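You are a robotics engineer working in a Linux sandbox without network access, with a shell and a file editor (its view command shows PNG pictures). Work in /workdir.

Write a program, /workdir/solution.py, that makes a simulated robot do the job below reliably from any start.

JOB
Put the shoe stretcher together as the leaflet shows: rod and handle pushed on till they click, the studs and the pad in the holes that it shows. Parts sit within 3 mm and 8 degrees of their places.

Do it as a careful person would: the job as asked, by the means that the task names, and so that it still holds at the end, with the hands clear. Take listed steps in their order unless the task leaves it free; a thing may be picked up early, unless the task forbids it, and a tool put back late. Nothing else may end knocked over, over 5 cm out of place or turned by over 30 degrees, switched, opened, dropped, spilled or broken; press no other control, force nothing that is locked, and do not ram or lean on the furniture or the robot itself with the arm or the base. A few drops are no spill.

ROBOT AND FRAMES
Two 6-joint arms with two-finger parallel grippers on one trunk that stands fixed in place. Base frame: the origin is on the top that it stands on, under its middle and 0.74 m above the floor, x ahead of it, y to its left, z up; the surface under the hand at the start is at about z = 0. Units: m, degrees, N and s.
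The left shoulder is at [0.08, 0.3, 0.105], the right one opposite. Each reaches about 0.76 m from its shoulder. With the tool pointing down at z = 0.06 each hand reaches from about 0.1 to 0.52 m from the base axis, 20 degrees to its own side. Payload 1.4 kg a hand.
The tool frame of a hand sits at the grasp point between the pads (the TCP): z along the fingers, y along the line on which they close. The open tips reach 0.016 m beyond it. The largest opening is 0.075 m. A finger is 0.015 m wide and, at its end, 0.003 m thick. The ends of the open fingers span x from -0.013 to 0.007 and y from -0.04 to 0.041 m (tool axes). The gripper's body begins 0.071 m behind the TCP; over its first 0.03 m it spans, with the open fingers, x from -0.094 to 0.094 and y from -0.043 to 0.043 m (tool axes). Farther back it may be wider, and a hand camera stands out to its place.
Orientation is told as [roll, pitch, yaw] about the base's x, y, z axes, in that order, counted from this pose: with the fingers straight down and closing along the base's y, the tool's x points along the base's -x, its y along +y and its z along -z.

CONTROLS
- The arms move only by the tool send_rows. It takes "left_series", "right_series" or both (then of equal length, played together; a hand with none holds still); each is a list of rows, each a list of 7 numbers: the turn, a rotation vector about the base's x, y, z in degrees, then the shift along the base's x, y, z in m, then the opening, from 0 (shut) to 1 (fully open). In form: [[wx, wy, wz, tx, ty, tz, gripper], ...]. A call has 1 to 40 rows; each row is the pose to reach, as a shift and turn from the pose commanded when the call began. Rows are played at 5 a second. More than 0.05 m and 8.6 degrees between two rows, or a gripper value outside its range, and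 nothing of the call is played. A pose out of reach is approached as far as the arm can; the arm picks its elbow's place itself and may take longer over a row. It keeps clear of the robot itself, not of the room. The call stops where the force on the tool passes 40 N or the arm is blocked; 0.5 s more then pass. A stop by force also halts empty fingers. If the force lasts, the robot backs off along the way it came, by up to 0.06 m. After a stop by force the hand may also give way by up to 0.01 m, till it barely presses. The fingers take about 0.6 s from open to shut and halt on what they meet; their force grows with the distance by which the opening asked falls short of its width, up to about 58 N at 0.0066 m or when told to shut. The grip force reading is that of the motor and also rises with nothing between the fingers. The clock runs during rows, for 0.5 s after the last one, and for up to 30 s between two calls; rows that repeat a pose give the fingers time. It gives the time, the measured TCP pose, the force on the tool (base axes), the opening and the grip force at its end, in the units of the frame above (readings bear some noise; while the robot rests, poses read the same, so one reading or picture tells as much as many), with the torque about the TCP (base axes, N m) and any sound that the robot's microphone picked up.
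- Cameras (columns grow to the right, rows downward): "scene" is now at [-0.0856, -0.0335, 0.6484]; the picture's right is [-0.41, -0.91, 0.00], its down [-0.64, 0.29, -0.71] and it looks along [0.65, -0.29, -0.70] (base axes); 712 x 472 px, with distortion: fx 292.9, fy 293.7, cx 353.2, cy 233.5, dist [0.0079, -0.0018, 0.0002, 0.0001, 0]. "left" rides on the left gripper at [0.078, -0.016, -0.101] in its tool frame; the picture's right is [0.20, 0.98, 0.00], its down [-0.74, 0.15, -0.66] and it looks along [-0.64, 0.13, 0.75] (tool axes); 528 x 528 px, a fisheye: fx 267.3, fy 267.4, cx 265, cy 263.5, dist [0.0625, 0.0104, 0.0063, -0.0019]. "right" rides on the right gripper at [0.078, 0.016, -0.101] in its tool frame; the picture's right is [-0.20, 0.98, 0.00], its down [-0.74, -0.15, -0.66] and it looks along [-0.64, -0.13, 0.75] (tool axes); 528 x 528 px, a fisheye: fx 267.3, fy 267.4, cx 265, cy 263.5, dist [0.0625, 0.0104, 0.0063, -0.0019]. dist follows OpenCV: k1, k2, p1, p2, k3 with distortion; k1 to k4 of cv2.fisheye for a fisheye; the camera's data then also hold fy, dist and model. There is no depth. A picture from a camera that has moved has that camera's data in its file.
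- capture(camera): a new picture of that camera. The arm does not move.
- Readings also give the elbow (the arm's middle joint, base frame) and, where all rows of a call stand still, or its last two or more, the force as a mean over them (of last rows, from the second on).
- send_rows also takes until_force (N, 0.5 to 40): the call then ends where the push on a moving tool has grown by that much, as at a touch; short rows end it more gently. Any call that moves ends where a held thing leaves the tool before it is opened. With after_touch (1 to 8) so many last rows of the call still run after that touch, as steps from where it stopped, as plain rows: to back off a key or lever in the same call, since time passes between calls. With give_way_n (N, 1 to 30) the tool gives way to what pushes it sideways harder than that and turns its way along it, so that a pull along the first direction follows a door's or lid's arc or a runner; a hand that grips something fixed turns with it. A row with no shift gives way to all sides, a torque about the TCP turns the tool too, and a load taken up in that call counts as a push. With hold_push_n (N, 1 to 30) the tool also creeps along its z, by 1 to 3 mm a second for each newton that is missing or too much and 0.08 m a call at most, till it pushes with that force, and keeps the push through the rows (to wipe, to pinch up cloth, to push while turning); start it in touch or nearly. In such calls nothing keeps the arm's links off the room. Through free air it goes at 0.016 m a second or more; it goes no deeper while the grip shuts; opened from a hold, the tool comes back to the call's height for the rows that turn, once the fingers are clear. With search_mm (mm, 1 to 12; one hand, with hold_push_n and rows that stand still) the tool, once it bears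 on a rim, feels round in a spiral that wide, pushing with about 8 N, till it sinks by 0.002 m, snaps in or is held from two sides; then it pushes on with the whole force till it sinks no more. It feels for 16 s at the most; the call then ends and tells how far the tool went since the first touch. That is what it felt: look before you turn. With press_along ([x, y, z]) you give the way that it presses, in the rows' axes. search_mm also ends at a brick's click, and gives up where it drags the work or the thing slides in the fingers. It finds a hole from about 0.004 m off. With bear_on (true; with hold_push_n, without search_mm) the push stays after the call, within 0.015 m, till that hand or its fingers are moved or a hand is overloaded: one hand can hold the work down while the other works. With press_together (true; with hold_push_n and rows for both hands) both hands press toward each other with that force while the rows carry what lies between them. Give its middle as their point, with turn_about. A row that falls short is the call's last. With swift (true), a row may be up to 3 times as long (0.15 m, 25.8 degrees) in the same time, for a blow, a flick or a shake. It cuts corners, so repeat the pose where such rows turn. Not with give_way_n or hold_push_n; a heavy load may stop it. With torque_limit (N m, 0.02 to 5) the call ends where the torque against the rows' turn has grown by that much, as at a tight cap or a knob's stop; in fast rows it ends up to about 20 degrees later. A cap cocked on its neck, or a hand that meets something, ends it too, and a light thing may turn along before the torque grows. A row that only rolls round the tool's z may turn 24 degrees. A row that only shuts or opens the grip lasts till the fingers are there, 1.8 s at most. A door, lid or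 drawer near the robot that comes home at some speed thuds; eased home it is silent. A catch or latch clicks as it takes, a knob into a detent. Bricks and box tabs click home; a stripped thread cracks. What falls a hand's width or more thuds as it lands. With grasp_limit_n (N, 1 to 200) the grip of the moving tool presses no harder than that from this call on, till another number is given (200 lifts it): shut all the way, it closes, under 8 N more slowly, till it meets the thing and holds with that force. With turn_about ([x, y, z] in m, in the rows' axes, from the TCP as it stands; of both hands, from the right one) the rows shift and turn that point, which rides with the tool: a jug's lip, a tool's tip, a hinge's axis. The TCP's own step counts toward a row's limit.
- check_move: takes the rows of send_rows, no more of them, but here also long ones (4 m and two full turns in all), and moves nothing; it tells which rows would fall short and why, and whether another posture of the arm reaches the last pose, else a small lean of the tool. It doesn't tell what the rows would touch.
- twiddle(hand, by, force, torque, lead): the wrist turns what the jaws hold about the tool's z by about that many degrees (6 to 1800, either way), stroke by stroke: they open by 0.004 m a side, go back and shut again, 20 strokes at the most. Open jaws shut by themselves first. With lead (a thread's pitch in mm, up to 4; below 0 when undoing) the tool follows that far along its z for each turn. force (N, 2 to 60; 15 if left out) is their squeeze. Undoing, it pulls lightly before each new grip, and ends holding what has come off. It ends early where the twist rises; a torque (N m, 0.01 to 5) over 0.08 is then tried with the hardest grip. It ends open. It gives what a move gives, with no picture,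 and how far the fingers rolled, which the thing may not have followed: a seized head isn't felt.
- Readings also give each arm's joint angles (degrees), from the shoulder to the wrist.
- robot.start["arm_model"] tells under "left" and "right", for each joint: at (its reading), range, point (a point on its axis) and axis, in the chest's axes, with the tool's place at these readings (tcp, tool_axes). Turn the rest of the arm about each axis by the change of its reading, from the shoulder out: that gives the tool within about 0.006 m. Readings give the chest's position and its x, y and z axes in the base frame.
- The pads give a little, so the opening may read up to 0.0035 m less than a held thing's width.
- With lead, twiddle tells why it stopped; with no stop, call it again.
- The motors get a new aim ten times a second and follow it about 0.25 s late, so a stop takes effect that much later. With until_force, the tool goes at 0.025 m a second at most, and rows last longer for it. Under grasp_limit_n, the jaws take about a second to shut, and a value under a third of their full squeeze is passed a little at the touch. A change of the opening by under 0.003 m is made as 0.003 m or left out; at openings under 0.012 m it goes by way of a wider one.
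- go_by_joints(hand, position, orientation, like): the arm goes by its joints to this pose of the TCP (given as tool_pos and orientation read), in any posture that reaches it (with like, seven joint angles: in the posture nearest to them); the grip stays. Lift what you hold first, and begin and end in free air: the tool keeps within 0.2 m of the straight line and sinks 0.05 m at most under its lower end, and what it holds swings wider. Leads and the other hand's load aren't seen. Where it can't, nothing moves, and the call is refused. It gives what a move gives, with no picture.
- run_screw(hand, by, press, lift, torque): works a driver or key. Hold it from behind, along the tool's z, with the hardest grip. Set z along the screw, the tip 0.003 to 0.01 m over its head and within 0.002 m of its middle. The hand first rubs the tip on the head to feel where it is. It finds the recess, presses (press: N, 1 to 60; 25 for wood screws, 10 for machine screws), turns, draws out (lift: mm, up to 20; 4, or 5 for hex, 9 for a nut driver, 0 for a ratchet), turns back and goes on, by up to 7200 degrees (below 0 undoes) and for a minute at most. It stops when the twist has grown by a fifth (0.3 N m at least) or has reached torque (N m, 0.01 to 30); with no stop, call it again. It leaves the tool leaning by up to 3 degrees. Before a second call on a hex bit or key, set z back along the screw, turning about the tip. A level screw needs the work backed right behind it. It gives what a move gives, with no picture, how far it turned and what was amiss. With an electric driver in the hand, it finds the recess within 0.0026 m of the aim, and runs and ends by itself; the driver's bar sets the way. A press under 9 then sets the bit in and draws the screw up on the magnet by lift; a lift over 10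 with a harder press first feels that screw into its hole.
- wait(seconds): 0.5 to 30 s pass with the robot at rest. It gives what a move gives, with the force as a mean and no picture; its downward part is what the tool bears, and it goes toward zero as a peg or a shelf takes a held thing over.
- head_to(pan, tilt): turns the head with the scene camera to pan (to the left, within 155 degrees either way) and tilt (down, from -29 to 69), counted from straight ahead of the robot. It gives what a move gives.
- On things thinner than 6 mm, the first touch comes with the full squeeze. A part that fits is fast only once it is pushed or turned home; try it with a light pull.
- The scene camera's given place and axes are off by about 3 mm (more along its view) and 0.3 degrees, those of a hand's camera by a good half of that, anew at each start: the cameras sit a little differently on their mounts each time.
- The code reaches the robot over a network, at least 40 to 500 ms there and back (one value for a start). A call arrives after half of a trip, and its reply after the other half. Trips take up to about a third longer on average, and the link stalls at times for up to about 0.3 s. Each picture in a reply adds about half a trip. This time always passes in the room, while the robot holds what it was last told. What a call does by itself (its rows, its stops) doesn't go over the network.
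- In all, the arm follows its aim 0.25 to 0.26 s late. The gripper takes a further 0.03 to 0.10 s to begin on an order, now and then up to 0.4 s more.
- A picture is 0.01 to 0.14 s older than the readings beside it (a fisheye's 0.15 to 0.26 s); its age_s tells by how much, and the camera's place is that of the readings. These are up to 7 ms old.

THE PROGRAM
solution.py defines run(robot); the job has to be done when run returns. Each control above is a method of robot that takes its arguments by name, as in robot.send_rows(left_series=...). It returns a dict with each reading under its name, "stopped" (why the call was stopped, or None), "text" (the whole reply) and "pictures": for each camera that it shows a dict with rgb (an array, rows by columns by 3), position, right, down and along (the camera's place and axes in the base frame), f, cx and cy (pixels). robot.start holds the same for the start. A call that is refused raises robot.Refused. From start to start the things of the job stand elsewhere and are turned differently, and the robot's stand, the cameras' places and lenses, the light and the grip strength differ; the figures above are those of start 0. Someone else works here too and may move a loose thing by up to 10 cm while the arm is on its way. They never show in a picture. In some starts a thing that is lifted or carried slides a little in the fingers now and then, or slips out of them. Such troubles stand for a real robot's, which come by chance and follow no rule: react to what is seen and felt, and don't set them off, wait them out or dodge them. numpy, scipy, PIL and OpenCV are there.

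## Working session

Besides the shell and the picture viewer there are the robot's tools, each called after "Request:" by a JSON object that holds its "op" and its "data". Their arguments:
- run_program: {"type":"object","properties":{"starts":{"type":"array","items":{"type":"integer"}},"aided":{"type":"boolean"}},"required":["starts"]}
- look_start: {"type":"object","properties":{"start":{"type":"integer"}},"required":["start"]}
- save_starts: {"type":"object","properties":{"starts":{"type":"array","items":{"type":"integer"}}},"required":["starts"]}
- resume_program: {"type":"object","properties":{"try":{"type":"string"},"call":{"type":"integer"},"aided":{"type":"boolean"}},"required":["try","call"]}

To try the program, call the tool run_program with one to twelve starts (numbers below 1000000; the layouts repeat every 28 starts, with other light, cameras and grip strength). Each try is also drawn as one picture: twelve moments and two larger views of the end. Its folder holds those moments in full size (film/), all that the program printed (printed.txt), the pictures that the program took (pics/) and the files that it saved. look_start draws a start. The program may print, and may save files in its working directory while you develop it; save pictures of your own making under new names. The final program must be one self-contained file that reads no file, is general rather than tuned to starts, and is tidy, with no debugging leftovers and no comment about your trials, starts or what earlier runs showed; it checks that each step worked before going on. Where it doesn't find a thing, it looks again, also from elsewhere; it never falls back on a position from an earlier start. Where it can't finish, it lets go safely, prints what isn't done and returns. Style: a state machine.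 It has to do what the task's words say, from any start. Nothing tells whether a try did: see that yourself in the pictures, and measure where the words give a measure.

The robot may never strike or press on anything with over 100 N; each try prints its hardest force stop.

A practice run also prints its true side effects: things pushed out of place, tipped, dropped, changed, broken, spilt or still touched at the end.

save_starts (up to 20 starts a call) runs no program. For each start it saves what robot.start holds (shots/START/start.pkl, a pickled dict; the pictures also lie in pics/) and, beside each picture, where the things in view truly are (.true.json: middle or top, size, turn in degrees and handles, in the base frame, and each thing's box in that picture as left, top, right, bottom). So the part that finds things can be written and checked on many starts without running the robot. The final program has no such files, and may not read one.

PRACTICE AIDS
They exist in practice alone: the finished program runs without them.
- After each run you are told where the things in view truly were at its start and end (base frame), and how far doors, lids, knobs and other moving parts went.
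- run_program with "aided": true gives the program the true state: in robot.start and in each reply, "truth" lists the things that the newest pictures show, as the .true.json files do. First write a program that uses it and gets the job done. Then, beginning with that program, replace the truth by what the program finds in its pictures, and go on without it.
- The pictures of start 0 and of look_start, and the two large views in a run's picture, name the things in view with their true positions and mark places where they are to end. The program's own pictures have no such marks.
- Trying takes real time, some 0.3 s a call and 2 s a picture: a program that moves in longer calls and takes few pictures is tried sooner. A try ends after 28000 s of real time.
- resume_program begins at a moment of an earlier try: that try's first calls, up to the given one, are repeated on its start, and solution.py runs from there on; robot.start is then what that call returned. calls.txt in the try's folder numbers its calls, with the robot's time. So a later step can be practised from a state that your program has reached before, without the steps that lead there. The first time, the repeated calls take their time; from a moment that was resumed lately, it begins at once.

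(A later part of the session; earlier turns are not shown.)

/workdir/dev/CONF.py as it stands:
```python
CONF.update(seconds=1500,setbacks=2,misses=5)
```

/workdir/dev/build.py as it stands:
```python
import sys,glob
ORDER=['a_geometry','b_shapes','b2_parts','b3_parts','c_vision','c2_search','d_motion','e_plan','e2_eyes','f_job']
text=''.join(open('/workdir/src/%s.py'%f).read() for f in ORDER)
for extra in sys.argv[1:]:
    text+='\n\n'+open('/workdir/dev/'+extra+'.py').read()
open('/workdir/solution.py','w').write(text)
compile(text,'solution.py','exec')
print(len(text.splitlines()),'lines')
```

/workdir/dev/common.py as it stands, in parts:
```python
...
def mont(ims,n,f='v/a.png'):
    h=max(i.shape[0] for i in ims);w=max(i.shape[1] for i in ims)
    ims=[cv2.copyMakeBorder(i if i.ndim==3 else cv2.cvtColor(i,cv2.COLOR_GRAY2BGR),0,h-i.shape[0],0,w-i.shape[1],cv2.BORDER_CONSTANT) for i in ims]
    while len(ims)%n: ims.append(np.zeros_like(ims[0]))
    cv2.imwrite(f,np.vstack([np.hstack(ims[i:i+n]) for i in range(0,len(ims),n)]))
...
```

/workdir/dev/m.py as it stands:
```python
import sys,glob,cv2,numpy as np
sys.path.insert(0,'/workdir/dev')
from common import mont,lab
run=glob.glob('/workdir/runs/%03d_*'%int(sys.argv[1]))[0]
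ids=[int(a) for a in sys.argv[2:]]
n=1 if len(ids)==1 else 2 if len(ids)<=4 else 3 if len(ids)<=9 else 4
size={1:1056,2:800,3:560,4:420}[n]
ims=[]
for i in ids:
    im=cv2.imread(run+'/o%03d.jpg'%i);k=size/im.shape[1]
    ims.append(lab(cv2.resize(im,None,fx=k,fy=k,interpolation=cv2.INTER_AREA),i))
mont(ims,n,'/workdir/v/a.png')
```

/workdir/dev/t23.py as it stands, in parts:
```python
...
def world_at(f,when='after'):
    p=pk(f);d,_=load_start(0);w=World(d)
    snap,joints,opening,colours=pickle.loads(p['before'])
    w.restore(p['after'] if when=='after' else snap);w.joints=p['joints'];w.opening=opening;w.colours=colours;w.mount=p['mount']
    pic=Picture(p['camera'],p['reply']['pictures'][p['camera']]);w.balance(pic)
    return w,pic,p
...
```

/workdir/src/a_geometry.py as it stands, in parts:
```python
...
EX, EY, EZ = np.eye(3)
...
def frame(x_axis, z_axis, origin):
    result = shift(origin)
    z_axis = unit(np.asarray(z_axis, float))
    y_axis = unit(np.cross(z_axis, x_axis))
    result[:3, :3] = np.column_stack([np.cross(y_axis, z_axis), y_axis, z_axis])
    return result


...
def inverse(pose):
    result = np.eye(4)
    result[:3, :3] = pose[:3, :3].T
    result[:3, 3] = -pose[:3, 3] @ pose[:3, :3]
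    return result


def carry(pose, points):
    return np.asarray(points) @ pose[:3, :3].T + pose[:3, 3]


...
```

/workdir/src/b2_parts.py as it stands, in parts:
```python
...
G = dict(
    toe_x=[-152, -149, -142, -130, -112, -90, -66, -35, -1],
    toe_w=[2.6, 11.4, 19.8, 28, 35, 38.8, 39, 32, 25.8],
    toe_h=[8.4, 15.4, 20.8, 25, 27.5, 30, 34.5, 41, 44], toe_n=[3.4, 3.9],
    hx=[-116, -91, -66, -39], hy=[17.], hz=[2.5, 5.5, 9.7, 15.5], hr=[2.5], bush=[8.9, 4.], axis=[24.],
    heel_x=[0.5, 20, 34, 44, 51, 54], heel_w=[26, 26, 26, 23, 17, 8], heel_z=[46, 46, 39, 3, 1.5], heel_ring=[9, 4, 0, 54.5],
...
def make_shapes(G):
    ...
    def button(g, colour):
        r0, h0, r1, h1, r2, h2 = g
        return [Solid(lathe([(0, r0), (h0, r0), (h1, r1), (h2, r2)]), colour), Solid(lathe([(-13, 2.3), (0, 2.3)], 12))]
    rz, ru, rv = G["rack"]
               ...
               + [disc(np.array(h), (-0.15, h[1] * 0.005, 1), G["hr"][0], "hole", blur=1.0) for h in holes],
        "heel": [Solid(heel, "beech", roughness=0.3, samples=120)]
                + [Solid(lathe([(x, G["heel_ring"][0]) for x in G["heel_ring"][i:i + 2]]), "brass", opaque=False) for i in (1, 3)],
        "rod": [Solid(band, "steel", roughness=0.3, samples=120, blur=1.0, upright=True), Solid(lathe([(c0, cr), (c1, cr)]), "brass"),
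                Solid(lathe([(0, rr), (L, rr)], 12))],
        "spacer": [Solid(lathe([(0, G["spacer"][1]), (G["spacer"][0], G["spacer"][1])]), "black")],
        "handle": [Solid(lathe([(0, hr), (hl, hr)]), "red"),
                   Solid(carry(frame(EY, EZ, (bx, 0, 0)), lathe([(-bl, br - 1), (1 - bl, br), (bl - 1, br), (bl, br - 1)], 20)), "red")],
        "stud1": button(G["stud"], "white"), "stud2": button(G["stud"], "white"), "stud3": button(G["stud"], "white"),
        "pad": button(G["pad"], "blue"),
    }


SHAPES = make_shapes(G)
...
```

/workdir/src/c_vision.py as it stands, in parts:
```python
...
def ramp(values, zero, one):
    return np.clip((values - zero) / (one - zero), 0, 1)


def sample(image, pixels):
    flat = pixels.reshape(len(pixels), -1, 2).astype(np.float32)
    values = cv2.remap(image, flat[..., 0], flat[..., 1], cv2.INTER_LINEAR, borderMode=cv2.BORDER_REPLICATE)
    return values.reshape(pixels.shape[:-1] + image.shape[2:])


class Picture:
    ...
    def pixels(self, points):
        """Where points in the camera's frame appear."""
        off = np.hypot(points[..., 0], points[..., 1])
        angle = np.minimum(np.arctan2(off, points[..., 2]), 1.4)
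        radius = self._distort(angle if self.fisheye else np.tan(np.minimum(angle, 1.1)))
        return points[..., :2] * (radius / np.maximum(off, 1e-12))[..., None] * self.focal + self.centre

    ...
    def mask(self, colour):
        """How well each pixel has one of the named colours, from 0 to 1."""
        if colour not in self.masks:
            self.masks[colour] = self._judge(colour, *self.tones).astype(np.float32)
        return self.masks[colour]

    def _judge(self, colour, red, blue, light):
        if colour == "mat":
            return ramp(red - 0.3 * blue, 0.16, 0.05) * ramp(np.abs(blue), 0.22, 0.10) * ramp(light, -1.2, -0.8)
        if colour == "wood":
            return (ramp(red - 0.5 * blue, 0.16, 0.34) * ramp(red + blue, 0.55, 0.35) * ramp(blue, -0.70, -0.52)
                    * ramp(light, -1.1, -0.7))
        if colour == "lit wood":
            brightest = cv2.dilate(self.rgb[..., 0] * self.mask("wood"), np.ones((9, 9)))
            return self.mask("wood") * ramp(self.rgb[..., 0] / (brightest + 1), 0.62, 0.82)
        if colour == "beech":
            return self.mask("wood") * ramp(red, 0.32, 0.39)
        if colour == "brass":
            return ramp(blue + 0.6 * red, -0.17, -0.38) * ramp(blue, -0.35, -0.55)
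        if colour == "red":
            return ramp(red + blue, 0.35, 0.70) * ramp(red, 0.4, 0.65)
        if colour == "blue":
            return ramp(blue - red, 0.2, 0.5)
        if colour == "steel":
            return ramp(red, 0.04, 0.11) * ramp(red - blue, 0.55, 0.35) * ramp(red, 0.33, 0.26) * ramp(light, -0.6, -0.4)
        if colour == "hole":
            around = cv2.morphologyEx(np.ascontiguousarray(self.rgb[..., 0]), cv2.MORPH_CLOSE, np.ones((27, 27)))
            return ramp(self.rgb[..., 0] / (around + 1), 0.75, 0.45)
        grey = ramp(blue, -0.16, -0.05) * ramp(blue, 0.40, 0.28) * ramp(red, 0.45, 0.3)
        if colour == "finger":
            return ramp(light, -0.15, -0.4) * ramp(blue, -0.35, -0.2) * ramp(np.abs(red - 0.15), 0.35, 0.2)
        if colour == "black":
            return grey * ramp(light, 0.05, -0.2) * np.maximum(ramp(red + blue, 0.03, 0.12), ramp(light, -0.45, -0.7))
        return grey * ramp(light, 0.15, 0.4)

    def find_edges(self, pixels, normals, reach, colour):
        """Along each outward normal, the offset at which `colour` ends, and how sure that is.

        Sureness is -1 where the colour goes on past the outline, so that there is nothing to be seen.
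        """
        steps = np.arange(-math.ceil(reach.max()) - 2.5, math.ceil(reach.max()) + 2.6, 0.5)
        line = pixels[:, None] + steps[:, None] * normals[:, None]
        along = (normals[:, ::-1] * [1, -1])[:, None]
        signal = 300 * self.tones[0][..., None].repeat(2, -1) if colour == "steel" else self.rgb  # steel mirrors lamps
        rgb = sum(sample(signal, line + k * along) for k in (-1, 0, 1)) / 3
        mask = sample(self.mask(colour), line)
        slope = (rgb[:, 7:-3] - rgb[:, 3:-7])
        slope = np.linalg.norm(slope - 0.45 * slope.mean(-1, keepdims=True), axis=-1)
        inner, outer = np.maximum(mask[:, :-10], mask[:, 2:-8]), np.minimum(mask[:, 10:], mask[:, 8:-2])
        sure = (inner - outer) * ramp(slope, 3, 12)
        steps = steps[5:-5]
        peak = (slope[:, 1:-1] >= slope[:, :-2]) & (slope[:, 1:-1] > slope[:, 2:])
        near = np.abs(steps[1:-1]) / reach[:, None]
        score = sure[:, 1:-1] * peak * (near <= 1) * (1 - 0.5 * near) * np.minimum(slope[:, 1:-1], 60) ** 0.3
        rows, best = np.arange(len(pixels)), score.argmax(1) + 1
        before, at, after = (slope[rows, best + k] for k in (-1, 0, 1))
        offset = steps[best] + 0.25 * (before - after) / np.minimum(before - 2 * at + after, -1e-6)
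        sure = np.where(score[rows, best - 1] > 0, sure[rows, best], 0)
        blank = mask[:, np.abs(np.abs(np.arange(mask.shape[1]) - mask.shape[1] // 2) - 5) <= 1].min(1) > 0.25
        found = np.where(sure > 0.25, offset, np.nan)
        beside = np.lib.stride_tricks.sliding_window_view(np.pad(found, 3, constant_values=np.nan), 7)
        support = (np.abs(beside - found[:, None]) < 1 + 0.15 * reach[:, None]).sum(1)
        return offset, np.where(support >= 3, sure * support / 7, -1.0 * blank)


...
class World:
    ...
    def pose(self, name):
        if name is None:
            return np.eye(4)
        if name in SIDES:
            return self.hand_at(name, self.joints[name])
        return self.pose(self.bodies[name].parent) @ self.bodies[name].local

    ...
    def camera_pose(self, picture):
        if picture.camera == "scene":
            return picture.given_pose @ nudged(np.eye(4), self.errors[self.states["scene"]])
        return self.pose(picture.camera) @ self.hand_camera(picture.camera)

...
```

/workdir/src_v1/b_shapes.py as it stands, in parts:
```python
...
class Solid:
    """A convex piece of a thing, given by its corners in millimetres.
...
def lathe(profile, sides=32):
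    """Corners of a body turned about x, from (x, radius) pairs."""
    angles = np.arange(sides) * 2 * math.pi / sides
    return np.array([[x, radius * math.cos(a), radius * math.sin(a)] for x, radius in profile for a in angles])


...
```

```bash
cd /workdir && python3 dev/m.py 21 106 107 108 109 && cat dev/t25.py dev/t23.py dev/hooks.py
```

```text
exec(open('/workdir/dev/t23.py').read().split("if __name__")[0])
ims=[]
for f in sys.argv[2:]:
    r,i=f.split(':')
    w,pic,p=world_at(glob.glob('runs/%03d_*'%int(r))[0]+'/p%03d.pkl'%int(i))
    cam=w.camera_pose(pic);name=sys.argv[1]
    c=carry(w.pose(name),SHAPES[name][0].centre);r=SHAPES[name][0].radius*1.25
    if f=='17:68': c=c+w.pose('toe')[:3,0]*.056
    V=frame(np.cross(c-cam[:3,3],EZ),c-cam[:3,3],c)
    g=np.linspace(-r,r,520);P=carry(V,np.stack([*np.meshgrid(g,g),np.zeros((520,520))],-1))
    im=sample(pic.raw,pic.pixels(carry(inverse(cam),P)))[...,::-1].clip(0,255)
    ims.append(lab((255*(im/255)**.8).astype(np.uint8),f))
mont(ims,3)
exec(open('/workdir/dev/load.py').read())
def world_at(f,when='after'):
    p=pk(f);d,_=load_start(0);w=World(d)
    snap,joints,opening,colours=pickle.loads(p['before'])
    w.restore(p['after'] if when=='after' else snap);w.joints=p['joints'];w.opening=opening;w.colours=colours;w.mount=p['mount']
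    pic=Picture(p['camera'],p['reply']['pictures'][p['camera']]);w.balance(pic)
    return w,pic,p
if __name__=='__main__':
    ims=[]
    for f in sys.argv[1:]:
        r,i=f.split(':')
        w,pic,p=world_at(glob.glob('runs/%03d_*'%int(r))[0]+'/p%03d.pkl'%int(i))
        cam=w.camera_pose(pic);R=w.pose('rod');eye=carry(inverse(R),cam[:3,3]);n=unit(np.cross(EX,eye*[0,1,1]))
        xs=np.arange(-.01,.155,.00015);ys=np.arange(-.012,.012,.00015)
        P=xs[None,:,None]*EX+ys[:,None,None]*n
        im=sample(pic.raw,pic.pixels(carry(inverse(cam)@R,P)))[...,::-1].clip(0,255)
        im=np.ascontiguousarray((255*(im/255)**.8).astype(np.uint8))
        for y in (-.004,.004):
            for x in range(0,1100,20): cv2.circle(im,(x,int((y+.012)/.00015)),1,(0,0,255),-1)
        cv2.line(im,(int(.153/.00015),0),(int(.153/.00015),40),(0,0,255))
        ims.append(lab(im,f))
    mont(ims,1)
# ---- dev hooks
import pickle, time, os, sys, traceback
np.set_printoptions(suppress=True, linewidth=200, precision=1)
DEV = dict(n=0, calls=0, truth=[], save=True, t0=time.time(), stop=None)
CONF = {}
if os.path.exists('/workdir/dev/CONF.py'): exec(open('/workdir/dev/CONF.py').read())
TRUE_NAME = dict(toe='toe block', heel='heel block', rod='stretcher rod', spacer='spacer', handle='handle', pad='instep pad', stud1='stud', stud2='stud', stud3='stud', rack='rack')
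CENTRE = dict(toe=(-.076, 0, -.002), heel=(.0273, 0, -.001), rod=(.0715, 0, 0), spacer=(.02, 0, 0), handle=(.0165, 0, 0), pad=(-.0005, 0, 0), stud1=(-.001, 0, 0), stud2=(-.001, 0, 0), stud3=(-.001, 0, 0), rack=(0, 0, .012))
def true_thing(w, name):
    c = carry(w.pose(name), CENTRE[name])
    t = [x for x in DEV['truth'] if TRUE_NAME[name] in x['name']]
    return c, (min(t, key=lambda x: np.linalg.norm(np.array(x['centre']) - c)) if t else None)
def truth_err(w, name):
    if not w.is_known(name): return ''
    c, t = true_thing(w, name)
    if t is None: return ''
    return 'err%s' % ((c - t['centre']) @ w.pose('toe')[:3, :3] * 1e3)
def overlay(w, pic, k=2):
    im = cv2.resize(np.ascontiguousarray(pic.raw[..., ::-1].astype(np.uint8)), None, fx=k, fy=k, interpolation=cv2.INTER_CUBIC)
    cam = w.camera_pose(pic)
    for o in w.outlines(pic, [b.name for b in w.known()] + ['left', 'right']):
        off, sure = w.measure(pic, o, np.zeros((len(o.points), len(w.cov))), 2.5)
        for p, a, s in zip(pic.pixels(carry(inverse(cam), o.points)), off, sure):
            cv2.circle(im, tuple(int(round(v * k + (k - 1) / 2)) for v in p), 1 if k > 1 else 0, (0, 255, 0) if s > 0 and abs(a) < 1 else (0, 255, 255) if s > 0 else (255, 128, 0) if s < 0 else (0, 0, 255), -1)
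    return im[::-1, ::-1] if pic.fisheye else im
class Spy:
    def __init__(s, robot):
        s.r = robot; s.start = robot.start; s.Refused = robot.Refused
        DEV['truth'] = robot.start.get('truth', [])
    def __getattr__(s, name):
        def f(**k):
            DEV['calls'] += 1
            r = getattr(s.r, name)(**k)
            if r.get('truth'): DEV['truth'] = r['truth']
            if name != 'capture':
                DEV['reply'] = r
                odd = [l for l in r['text'].splitlines() if not l.startswith(('stops so far', 'clock', 'left_', 'right_', 'chest', 'head', 'truth', 'left joints allow', 'right joints allow'))]
                if odd: print('   [%d] %s !! %s' % (DEV['calls'], name, ' | '.join(odd)[:300]))
            else: DEV['last_capture'] = r
            return r
        return f
def dump_look(eyes, before, tag=''):
    w = eyes.world; job = DEV['job']
    DEV['n'] += 1
    extra = ''
    if job.name and w.is_known(job.name):
        name = job.name
        extra = '| %s %s toe %s' % (name, truth_err(w, name), truth_err(w, 'toe'))
        if job.leg is not None and np.linalg.norm(job.off_seat(name)[1:]) < .03 and job.off_seat(name)[0] < PARTS[name].entry + .04:
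            rel = inverse(job.seat_pose(name)) @ w.pose(name)
            extra += ' off%s tilt%s toe@%s %.1f bias%s' % (rel[:3, 3] / MM, rel[1:3, 0] / DEG, w.relative('toe', 'board')[:2, 3] / MM, heading(w.relative('toe', 'board')[:3, 0]) / DEG, job.rig.bias[job.leg.side] / DEG)
        elif job.leg is not None and w.root(name) is None:
            extra += ' miss%s' % (carry(inverse(w.pose(name) @ job.leg.grip.tool), w.pose(job.leg.side)[:3, 3]) / MM)
    print(' '.join((' '.join(['%s%d [%d] %s' % (tag, DEV['n'], DEV['calls'], eyes.picture.camera[0]), ' '.join('%s %.2f/%d' % (n, v.share, v.telling) for n, v in eyes.matches.items() if v.telling > 9 and (v.share < .75 or n == job.name)), 'LOST%s' % sorted(eyes.lost) if eyes.lost else '', extra])).split()).join(['  ', '']).replace('[ ', '['))
    if DEV['save']:
        cv2.imwrite('o%03d.jpg' % DEV['n'], overlay(w, eyes.picture), [1, 85])
        pickle.dump(dict(before=before, after=w.snapshot(), joints=dict(w.joints), mount=w.mount, camera=eyes.picture.camera, reply=DEV['last_capture'], lost=set(eyes.lost), name=job.name), open('p%03d.pkl' % DEV['n'], 'wb'))
def state_before(w):
    return pickle.dumps((w.snapshot(), dict(w.joints), dict(w.opening), dict(w.colours)))
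_look = Eyes.look
def look(self, camera, *a, **k):
    before = state_before(self.world)
    r = _look(self, camera, *a, **k)
    dump_look(self, before, 'look ' if r else 'BADlook ')
    return r
Eyes.look = look
_search = Eyes.search
def search(self, name):
    before = state_before(self.world)
    r = _search(self, name)
    dump_look(self, before, 'search %s %s %s ' % (name, r, truth_err(self.world, name)))
    return r
Eyes.search = search
_follow = Eyes.follow
def follow(self, name, prior, *a):
    old = self.world.bodies[name].local
    r = _follow(self, name, prior, *a)
    if r is not prior: print('   followed', name, step_between(old, self.world.bodies[name].local) / ([DEG] * 3 + [MM] * 3))
    return r
Eyes.follow = follow
_exert = Rig.exert
def exert(self, leans):
    w = self.world; t0 = {s: w.pose(s) for s in leans}
    _exert(self, leans)
    R = DEV['job'].seat_pose(DEV['job'].name)[:3, :3]
    print('   exert', *[x for s in leans for x in (s[0], '%.0fdeg' % (np.abs(leans[s]).max() / DEG), (w.pose(s)[:3, 3] - t0[s][:3, 3]) @ R / MM, 'F', np.array(DEV['reply'][s + '_ft_force']) @ R)])
Rig.exert = exert
_first = Planner.first_leg
def first_leg(self):
    leg = _first(self); w = self.world
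    print('   plan cost %.1f' % self.cost)
    for tb, pl, h in self.entries or []:
        side, g = self.holds[h]; rel = inverse(w.pose('board')) @ tb.poses[pl]; tool = tb.poses[pl] @ g.tool
        print('     ', side, 'c %.1f g %.1f' % (tb.costs[pl, h], g.cost), g.point / MM, 'tilt %.0f' % (math.acos(-tool[2, 2]) / DEG), 'q', np.round(w.joints_for(side, tool) / DEG).astype(int), 'at', rel[:2, 3] / MM, 'yaw %.0f' % (heading(rel[:3, 0]) / DEG))
    return leg
Planner.first_leg = first_leg
_step = Job.step
def step(self, state):
    DEV['job'] = self
    checkpoint(self, state)
    print('%s %s [call %d, %.0f s, clock %.0f]' % (state.name, self.name, DEV['calls'], time.time() - DEV['t0'], DEV.get('reply', {}).get('clock', 0)), flush=True)
    if time.time() - DEV['t0'] > CONF.get('seconds', 2400) or sum(self.setbacks.values()) > CONF.get('setbacks', 4) or self.misses > CONF.get('misses', 6) or CONF.get('stop', lambda j, s: 0)(self, state):
        print('DEV STOP'); return State.DONE
    n = sum(self.setbacks.values())
    r = _step(self, state)
    if sum(self.setbacks.values()) > n: print('  TROUBLE', self.problem)
    if state is State.TAKE and self.leg: print('   closed %.1f for %.1f' % (self.rig.width[self.leg.side] / MM, self.leg.grip.width / MM))
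    return r
Job.step = step
def checkpoint(job, st):
    w = job.world
    own = {k: v for k, v in job.__dict__.items() if k not in ('rig', 'world', 'eyes', 'leg')}
    leg = job.leg and dict(job.leg.__dict__, grip=job.leg.grip.__dict__)
    state = dict(snap=w.snapshot(), world={k: v for k, v in w.__dict__.items() if k not in ('bodies', 'errors', 'cov')}, rig={k: v for k, v in job.rig.__dict__.items() if k not in ('robot', 'world')},
                 job=own, leg=leg, lost=job.eyes.lost, calls=DEV['calls'], n=DEV['n'], state=st.name)
    pickle.dump(state, open('ck%03d_%s.pkl' % (DEV['calls'], st.name), 'wb'))
def restored(robot, path):
    state = pickle.load(open(path, 'rb'))
    first = pickle.load(open('/workdir/shots/0/start.pkl', 'rb'))
    spy = Spy(robot); spy.start = first
    job = Job(spy); w = job.world
    w.restore(state['snap']); w.__dict__.update(state['world'])
    job.rig.__dict__.update(state['rig'])
    if 'command' not in state['rig']: job.rig.command = {s: job.rig.aim[s] + job.rig.lean[s] for s in SIDES}
    job.__dict__.update(state['job']); job.eyes.lost = state['lost']
    if state['leg']:
        job.leg = Leg.__new__(Leg); job.leg.__dict__.update(state['leg'])
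        job.leg.grip = Grip.__new__(Grip); job.leg.grip.__dict__.update(state['leg']['grip'])
    DEV.update(calls=state['calls'], n=state['n'], job=job)
    return job, State[state['state']]
def run(robot):
    if os.path.exists('/workdir/dev/RESUME') and robot.start.get('clock', 1) > 0:
        job, state = restored(robot, open('/workdir/dev/RESUME').read().strip())
    else:
        job, state = Job(Spy(robot)), State.SURVEY
    while state is not State.DONE:
        state = job.step(state)
```

View /workdir/v/a.png

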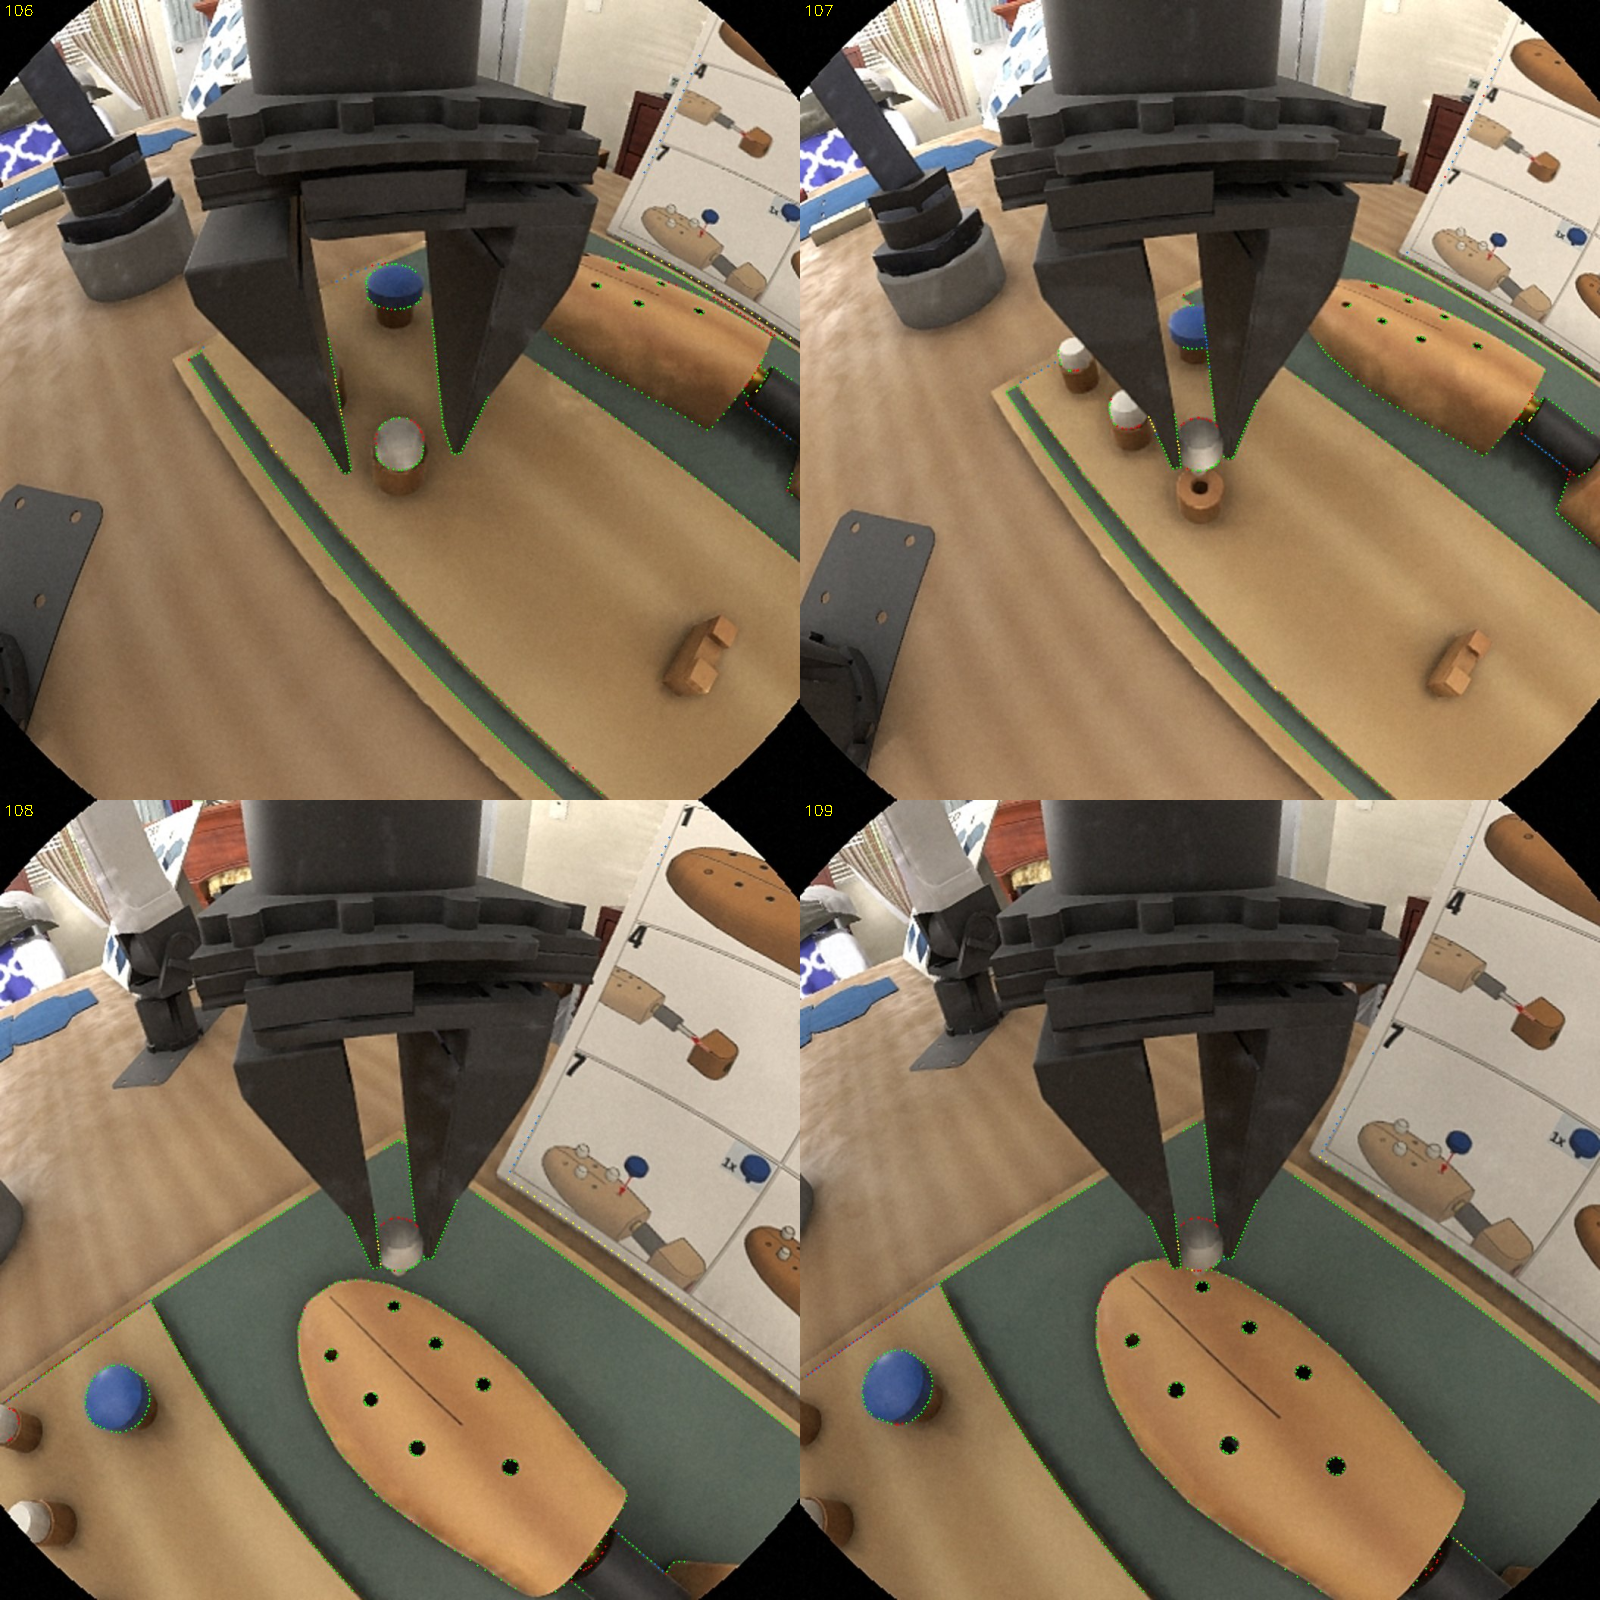

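```bash
cd /workdir && cat > dev/t35.py <<'EOF'
exec(open('/workdir/dev/t23.py').read().split("if __name__")[0])
name=sys.argv[1];ims=[]
for f in sys.argv[2:]:
    r,i=f.split(':')
    w,pic,p=world_at(glob.glob('runs/%03d_*'%int(r))[0]+'/p%03d.pkl'%int(i))
    cam=w.camera_pose(pic)
    c=carry(w.pose(name),SHAPES[name][0].centre);r=SHAPES[name][0].radius*2
    V=frame(np.cross(c-cam[:3,3],EZ),c-cam[:3,3],c)
    g=np.linspace(-r,r,300);P=carry(V,np.stack([*np.meshgrid(g,g),np.zeros((300,300))],-1))
    px=pic.pixels(carry(inverse(cam),P))
    im=sample(pic.raw,px)[...,::-1].clip(0,255)
    ims.append(lab((255*(im/255)**.8).astype(np.uint8),f))
    for col in (SHAPES[name][0].colour,):
        m=sample(pic.mask(col),px);ims.append(lab(np.repeat((255*m).astype(np.uint8)[...,None],3,-1),col))
    print(f)
    for k in range(3): print('  ',['red','blue','light'][k],np.round(sample(np.ascontiguousarray(pic.tones[k]),px)[40:270:14,150],2).tolist().__repr__().replace('0000000','')[:0],' '.join('%5.2f'%v for v in sample(np.ascontiguousarray(pic.tones[k]),px)[40:270:14,150]))
mont(ims,4)
EOF
python3 dev/t35.py stud1 21:106 21:107 21:108 21:109 21:111 21:113
```

```text
21:106
   red   0.29  0.30  0.31  0.29  0.14  0.14  0.14  0.14  0.14  0.13  0.16  0.16  0.16  0.21  0.47  0.48  0.46
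   blue  -0.25 -0.24 -0.27 -0.26  0.02  0.02  0.02  0.01  0.02  0.00  0.00 -0.00 -0.01 -0.03 -0.38 -0.47 -0.42
   light  -0.10 -0.11 -0.21 -0.26  0.25  0.24  0.26  0.32  0.40  0.46  0.53  0.48  0.44  0.31 -0.24 -0.32 -0.34
21:107
   red   0.29  0.29  0.28  0.26  0.16  0.15  0.15  0.14  0.15  0.15  0.16  0.16  0.17  0.18  0.30  0.50  0.50
   blue  -0.18 -0.18 -0.18 -0.14  0.02  0.03  0.04  0.04  0.03  0.02  0.03  0.03  0.03  0.02 -0.09 -0.35 -0.53
   light   0.15  0.16  0.17  0.13 -0.19 -0.17 -0.10  0.06  0.18  0.24  0.45  0.48  0.49  0.39  0.01 -0.76 -1.34
21:108
   red  -0.01 -0.01 -0.02  0.01  0.13  0.13  0.14  0.13  0.14  0.16  0.17  0.17  0.17  0.18  0.13  0.00  0.20
   blue  -0.01  0.00 -0.01 -0.01  0.02  0.01  0.02  0.01  0.01  0.01 -0.00 -0.01 -0.01 -0.04 -0.02  0.00 -0.10
   light  -0.02 -0.03 -0.03 -0.07 -0.15 -0.14 -0.03  0.11  0.23  0.31  0.53  0.52  0.47  0.39  0.15 -0.28 -0.20
21:109
   red  -0.01 -0.02 -0.02 -0.02  0.13  0.15  0.15  0.14  0.14  0.14  0.16  0.17  0.19  0.22  0.32  0.38  0.74
   blue   0.01  0.02  0.00 -0.03  0.01  0.03  0.03  0.02  0.02  0.01 -0.01 -0.02 -0.03 -0.04 -0.15 -0.24 -0.11
   light  -0.11 -0.06 -0.09 -0.12 -0.11 -0.11 -0.05  0.07  0.23  0.31  0.47  0.42  0.36  0.29  0.24  0.08 -2.71
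21:111
   red   0.16  0.22  0.35  0.28  0.21  0.10  0.02  0.00  0.00  0.00  0.02  0.01  0.01  0.04  0.09  0.12  0.13
   blue   0.03 -0.04 -0.29 -0.19 -0.13 -0.08 -0.01  0.01  0.01  0.00  0.01  0.01 -0.00 -0.00  0.03  0.05  0.04
   light   0.30 -0.03 -0.50  0.13  0.27  0.04  0.03  0.06  0.04  0.01  0.00 -0.00 -0.01  0.01  0.43  0.71  0.71
21:113
   red   0.02 -0.01  0.00  0.00 -0.01  0.02  0.00  0.00  0.02  0.03  0.04  0.02  0.10  0.13  0.14  0.14  0.14
   blue   0.00  0.01  0.01 -0.00  0.00  0.01 -0.01 -0.01  0.00  0.01  0.02 -0.01  0.04  0.05  0.04  0.04  0.03
   light  -0.00 -0.02 -0.03 -0.02 -0.02 -0.05 -0.02 -0.02 -0.05 -0.09 -0.10 -0.12  0.46  0.68  0.67  0.67  0.67
```

View /workdir/v/a.png

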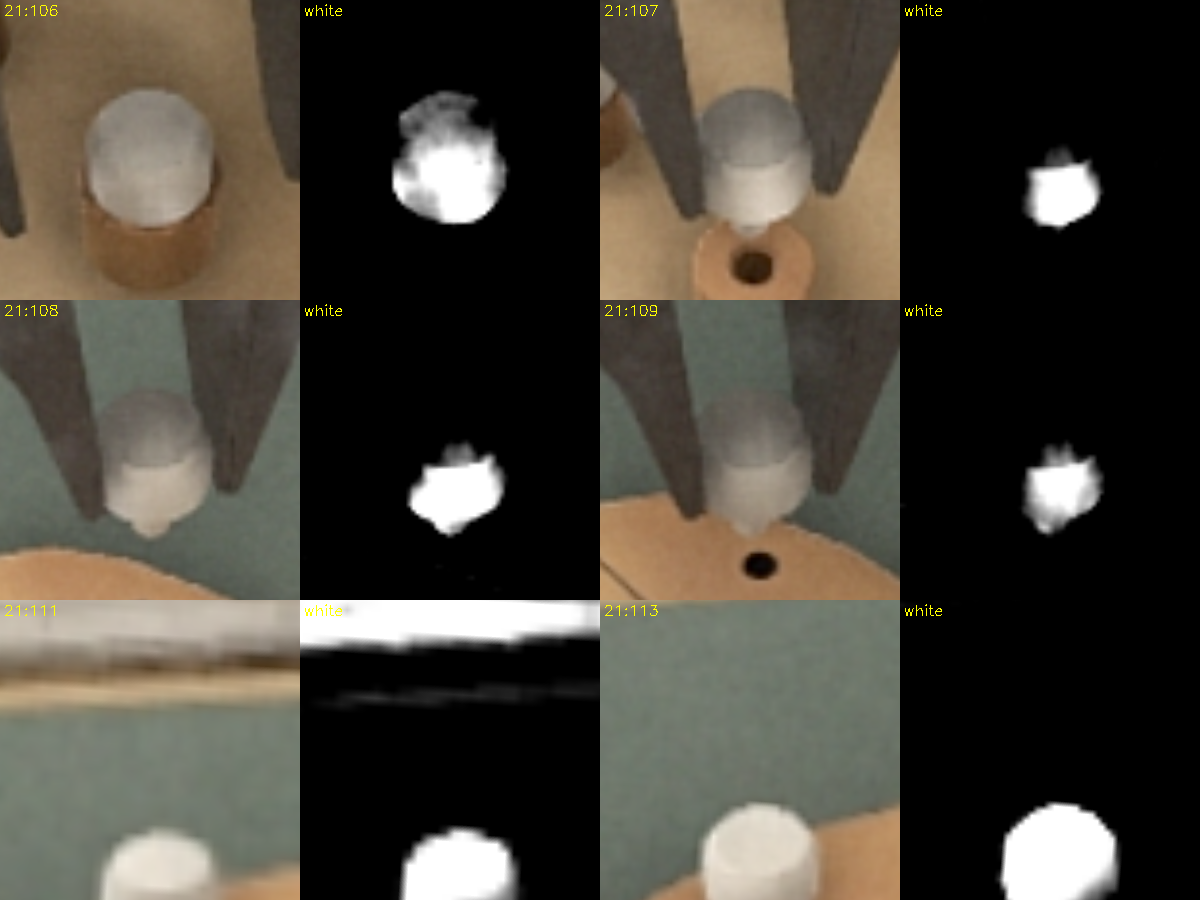

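```bash
cd /workdir && python3 - <<'EOF'
import re
p='src/c_vision.py';s=open(p).read()
s=s.replace("""        return grey * ramp(light, 0.15, 0.4)
""","""        white = grey * ramp(light, 0.15, 0.4)
        if colour == "white in shade":
            return np.maximum(white, grey * ramp(red, 0.05, 0.11) * ramp(red - blue, 0.36, 0.24) * ramp(light, -0.5, -0.3))
        return white
""")
s=s.replace("""signal = 300 * self.tones[0][..., None].repeat(2, -1) if colour == "steel" else self.rgb  # steel mirrors lamps""",
"""signal = 300 * self.tones[0][..., None].repeat(2, -1) if colour == "steel" else self.rgb  # steel mirrors lamps""")
open(p,'w').write(s)
p='src/b2_parts.py';s=open(p).read()
s=s.replace("""Solid(lathe([(-13, 2.3), (0, 2.3)], 12))]""","""Solid(lathe([(-13, 2.3), (0, 2.3)], 12), colour, roughness=0.2)]""")
s=s.replace('button(G["stud"], "white")','button(G["stud"], "white in shade")')
open(p,'w').write(s)
EOF
python3 dev/build.py hooks; cat dev/t34.py; python3 dev/t34.py 21 103 109; head -3 runs/021_start6/calls.txt | cut -c1-150; tail -32 runs/021_start6/calls.txt | cut -c1-100 | head -5; ls runs/021_start6/ck*
```

```text
2204 lines
exec(open('/workdir/dev/t23.py').read().split("if __name__")[0])
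exec(open('dev/hooks.py').read().split('def overlay')[0])
class R: pass
run=glob.glob('runs/%03d_*'%int(sys.argv[1]))[0];a,b=int(sys.argv[2]),int(sys.argv[3])
w,pic,p=world_at(run+'/p%03d.pkl'%a,'before')
r=R();r.world=w;r.dice=np.random.default_rng(0);r.lean={'left':np.ones(6),'right':np.zeros(6)}
e=Eyes(r)
for i in range(a,b+1):
    p=pk(run+'/p%03d.pkl'%i)
    if i>a:
        for s in SIDES:
            w.loosen_arm(s,math.exp(-np.abs(p['joints'][s]-w.joints[s]).max()/(25*DEG)-.01))
        w.joints=p['joints']
    pic=Picture(p['camera'],p['reply']['pictures'][p['camera']]);w.balance(pic)
    r.capture=lambda c:pic
    e.look(p['camera']);DEV['truth']=p['reply'].get('truth',[]);n=p['name']
    rel=inverse(w.pose('toe')@PARTS[n].seat)@w.pose(n);k=w.relative('rack','board')
    S=w._steps(n,'toe');sd=np.sqrt(np.diag(S@w.cov@S.T))[3:]/MM
    print(i,' '.join('%s %.2f/%d'%(n,v.share,v.telling) for n,v in e.matches.items() if v.telling>9),truth_err(w,n),truth_err(w,'toe'),'off',rel[:3,3]/MM,'sd',sd,'rack',k[:2,3]/MM,'%.2f'%(heading(k[:3,0])/DEG))
cv2.imwrite('v/a.png',overlay(w,pic))
103 board 0.90/108 rack 0.98/115 leaflet 1.00/29 toe 0.89/97 heel 0.93/43 spacer 0.93/28 stud1 1.00/30 pad 1.00/38 right 1.00/110 err[-0.9 -3.4 -0.4] err[ 0.5 -3.8  0. ] off [  -2.6 -176.6  -32.8] sd [0.6 0.3 0.1] rack [  0.2 -88.7] 0.11
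104 board 0.98/193 rack 0.99/113 leaflet 0.93/28 toe 0.88/100 heel 0.96/23 rod 1.00/11 spacer 0.79/33 stud1 1.00/33 pad 0.95/38 right 0.96/108 err[-0.9 -3.6 -0.4] err[ 0.3 -3.9  0. ] off [  -2.6 -176.7  -33. ] sd [0.4 0.2 0.1] rack [  0.  -88.7] 0.13
105 board 0.99/198 rack 0.98/114 leaflet 0.96/26 toe 0.88/97 heel 0.94/17 rod 0.90/10 spacer 0.56/25 stud1 1.00/36 pad 1.00/39 right 0.97/109 err[-1.  -3.7 -0.4] err[ 0.1 -4.   0. ] off [  -2.6 -176.8  -33.1] sd [0.4 0.2 0.1] rack [ -0.1 -88.7] 0.14
106 board 0.89/192 rack 0.98/114 leaflet 0.96/24 toe 0.85/93 rod 0.82/11 spacer 0.46/13 stud1 1.00/39 pad 0.97/34 right 0.97/109 err[-1.  -3.9 -0.4] err[ 0.  -4.1  0. ] off [  -2.6 -176.8  -33.1] sd [0.3 0.2 0.1] rack [ -0.1 -88.7] 0.16
107 board 0.95/197 rack 0.97/115 leaflet 0.96/27 toe 0.91/96 heel 0.90/20 rod 0.80/10 spacer 0.75/24 stud1 0.00/24 pad 0.61/38 right 0.00/64 err[ -1.   -2.6 -26.4] err[ 0.  -4.2  0. ] off [  -2.6 -176.8  -33.2] sd [0.3 0.2 0.1] rack [ -0.1 -88.7] 0.16
108 board 0.71/199 rack 0.99/97 leaflet 0.98/42 toe 0.99/180 spacer 0.82/17 pad 1.00/47 right 0.00/64 err[46.7 -2.4 -0.3] err[-0.5 -3.7  0. ] off [  -2.6 -177.   -33.3] sd [0.2 0.1 0.1] rack [ -0.4 -88.8] 0.19
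109 board 0.91/150 rack 1.00/87 leaflet 1.00/39 toe 0.94/174 pad 0.94/51 right 0.00/62 err[46.7 -2.1 -0.3] err[-0.5 -3.5  0. ] off [  -2.6 -177.   -33.4] sd [0.2 0.1 0.1] rack [ -0.5 -88.8] 0.20
1 0.2 s capture
2 1.4 s capture
3 6.8 s send_rows
225 549.7 s send_rows
226 550.1 s capture
227 552.8 s send_rows
228 555.2 s send_rows
229 560.7 s send_rows
runs/021_start6/ck144_MAKE_ROOM.pkl
runs/021_start6/ck144_PLAN.pkl
runs/021_start6/ck144_TAKE.pkl
runs/021_start6/ck160_LINE_UP.pkl
runs/021_start6/ck171_ENGAGE.pkl
runs/021_start6/ck173_SEAT.pkl
runs/021_start6/ck182_LET_GO.pkl
runs/021_start6/ck184_CHECK.pkl
runs/021_start6/ck185_CHOOSE.pkl
runs/021_start6/ck185_MAKE_ROOM.pkl
runs/021_start6/ck185_PLAN.pkl
runs/021_start6/ck185_TAKE.pkl
runs/021_start6/ck197_LINE_UP.pkl
runs/021_start6/ck210_ENGAGE.pkl
runs/021_start6/ck212_SEAT.pkl
runs/021_start6/ck223_LET_GO.pkl
runs/021_start6/ck225_CHECK.pkl
runs/021_start6/ck226_CHOOSE.pkl
runs/021_start6/ck226_MAKE_ROOM.pkl
runs/021_start6/ck226_PLAN.pkl
runs/021_start6/ck230_TAKE.pkl
runs/021_start6/ck243_LINE_UP.pkl
runs/021_start6/ck247_RECOVER.pkl
runs/021_start6/ck248_CHOOSE.pkl
runs/021_start6/ck248_FIND.pkl
runs/021_start6/ck256_CHOOSE.pkl
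runs/021_start6/ck256_GIVE_UP.pkl
runs/021_start6/ck256_PLAN.pkl
```

```bash
cd /workdir && echo /workdir/runs/021_start6/ck226_PLAN.pkl > dev/RESUME && echo "CONF.update(seconds=1500,setbacks=2,misses=5)" > dev/CONF.py
```

```text
(no output)
```

Request:
{"op": "resume_program", "data": {"try": "021_start6", "call": 226, "aided": true}}

```text
start 6: the program ran to its end; ended at 972 s after 178 calls; force stops 0; side effects: none; picture: runs/022_start6/film.png
truly, at the start (base frame, m): stretcher toe block middle [0.351, -0.082, 0.031], turned 127.0 degrees; length spacer middle [0.45, -0.378, 0.035], turned -45.0 degrees; stretcher heel block middle [0.65, -0.306, 0.032], turned 9.0 degrees; bunion stud middle [0.156, -0.113, 0.032], turned -45.0 degrees; bunion stud middle [0.19, -0.147, 0.032], turned -45.0 degrees; bunion stud middle [0.223, -0.181, 0.032], turned -45.0 degrees; instep pad middle [0.216, -0.088, 0.032], turned -45.0 degrees; stretcher rod middle [0.344, -0.272, 0.033], turned -135.0 degrees; parts rack middle [0.361, -0.276, 0.021], turned -45.0 degrees; shoe stretcher project board middle [0.424, -0.212, 0.005], turned -45.0 degrees; shoe stretcher leaflet middle [0.611, -0.002, 0.133], turned -45.0 degrees
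truly, at the end (base frame, m): stretcher toe block middle [0.346, -0.075, 0.031], turned 132.0 degrees; length spacer middle [0.416, -0.15, 0.032], turned -47.0 degrees; stretcher heel block middle [0.45, -0.186, 0.032], turned -47.0 degrees; bunion stud middle [0.365, -0.07, 0.043], turned -122.0 degrees; bunion stud middle [0.323, -0.075, 0.039], turned 177.0 degrees; bunion stud middle [0.331, -0.034, 0.036], turned -47.0 degrees; instep pad middle [0.371, -0.102, 0.049], turned 120.0 degrees; stretcher rod middle [0.432, -0.168, 0.033], turned 43.0 degrees; stretcher handle middle [0.48, -0.219, 0.033], turned 48.0 degrees; shoe stretcher project board middle [0.424, -0.212, 0.005], turned -45.0 degrees; parts rack middle [0.361, -0.276, 0.021], turned -45.0 degrees; shoe stretcher leaflet middle [0.611, -0.002, 0.133], turned -45.0 degrees
-0.6 0. ] miss[0.3 -1.9 -16.5]
  look 162 [380] r board 0.75/139 leaflet 0.55/51 pad 0.96/68 | pad err[-2.7 -1.2 -0.1] toe err[-2.6 -0.7 0. ] miss[0.5 0.1 -0.3]
  look 163 [383] r board 0.74/142 pad 1.00/45 | pad err[-2.5 -1.1 1. ] toe err[-2.6 -0.9 0. ]
   closed 26.5 for 27.4
LINE_UP pad [call 383, 681 s, clock 914]
  look 164 [386] r heel 0.59/61 pad 0.69/45 | pad err[-1. -1.6 0.6] toe err[-2.3 -0.9 0. ] off[45.1 0.2 3.5] tilt[0.2 0.1] toe@[-76.2 38.4] -1.9 bias[-0. 0. 0.2 -0.1 -0.1 -0.2]
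  look 165 [388] r heel 0.70/69 spacer 0.66/32 pad 0.67/45 | pad err[-2.3 -1. 0.2] toe err[-2.8 -0.9 0. ] off[23.8 -1. -0.7] tilt[0.8 -0.3] toe@[-76.7 38.3] -1.9 bias[0.1 -0.6 0.9 -1.1 0.2 0.2]
  look 166 [390] r heel 0.57/68 pad 0.69/45 | pad err[-1.9 -1.1 0.5] toe err[-2.5 -0.9 0. ] off[19. 2.4 0.1] tilt[-0.3 0.1] toe@[-76.3 38.4] -1.9 bias[0.1 -0.7 1. -0.9 0.1 0.1]
  look 167 [392] r heel 0.67/69 spacer 0.68/25 pad 0.52/44 | pad err[-2.2 -1.1 0.6] toe err[-2.7 -0.9 0. ] off[19.2 -0.6 0. ] tilt[0. 0.] toe@[-76.5 38.5] -1.9 bias[0.1 -0.6 0.9 -0.9 0.1 0.1]
ENGAGE pad [call 392, 705 s, clock 938]
   followed pad [-2.5 15.7  0.7 -1.8 -0.5  0.6]
  look 168 [394] r heel 0.41/73 pad 0.65/34 | pad err[-3.5 -1.3 -0.3] toe err[-2. -1.3 0. ] off[2.2 0.6 1.5] tilt[2. 15.4] toe@[-76.6 38.7] -2.1 bias[0.1 -0.6 0.9 -0.9 0.1 0.1]
  look 169 [396] r toe 0.74/91 pad 0.00/34 LOST['pad'] | pad err[-4.3 -1.5 -0.3] toe err[-1.3 -1.5 0. ] off[3.2 -0.1 2.1] tilt[-1.1 0.2] toe@[-76.2 38.7] -2.2 bias[0.1 -0.6 0.9 -0.9 0.1 0.1]
  TROUBLE the pad is not where it was
RECOVER pad [call 396, 723 s, clock 951]
CHOOSE pad [call 398, 729 s, clock 958]
FIND pad [call 398, 729 s, clock 958]
  look 170 [399] s board 0.63/124 leaflet 0.55/31 handle 0.57/14 pad 0.93/14 | pad err[-2.8 -1.4 1.7] toe err[0.2 -1.4 0. ]
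  look 171 [401] r pad 1.00/48 | pad err[-1.2 -2.7 1.8] toe err[-0.1 -1.5 0. ]
CHOOSE pad [call 401, 734 s, clock 963]
PLAN pad [call 401, 734 s, clock 963]
   plan cost 0.0
      right c 0.0 g 0.0 [4.2 0.  0. ] tilt 0 q [ 39  21  93  66  -1 -93] at [-116.   40.] yaw 177
      right c 0.0 g 0.0 [4.2 0.  0. ] tilt 0 q [ 39  21  93  66  -1 -93] at [-116.   40.] yaw 177
MAKE_ROOM pad [call 401, 734 s, clock 963]
TAKE pad [call 401, 734 s, clock 963]
  look 172 [404] r board 0.56/110 toe 0.64/96 pad 0.00/50 LOST['pad'] | pad err[76.7 -38.6 -22.2] toe err[0.2 -1.5 0. ] miss[-4.2 0.4 -62.5]
  TROUBLE the pad is not where it was
   closed 0.0 for 27.4
RECOVER pad [call 404, 745 s, clock 971]
DEV STOP
```

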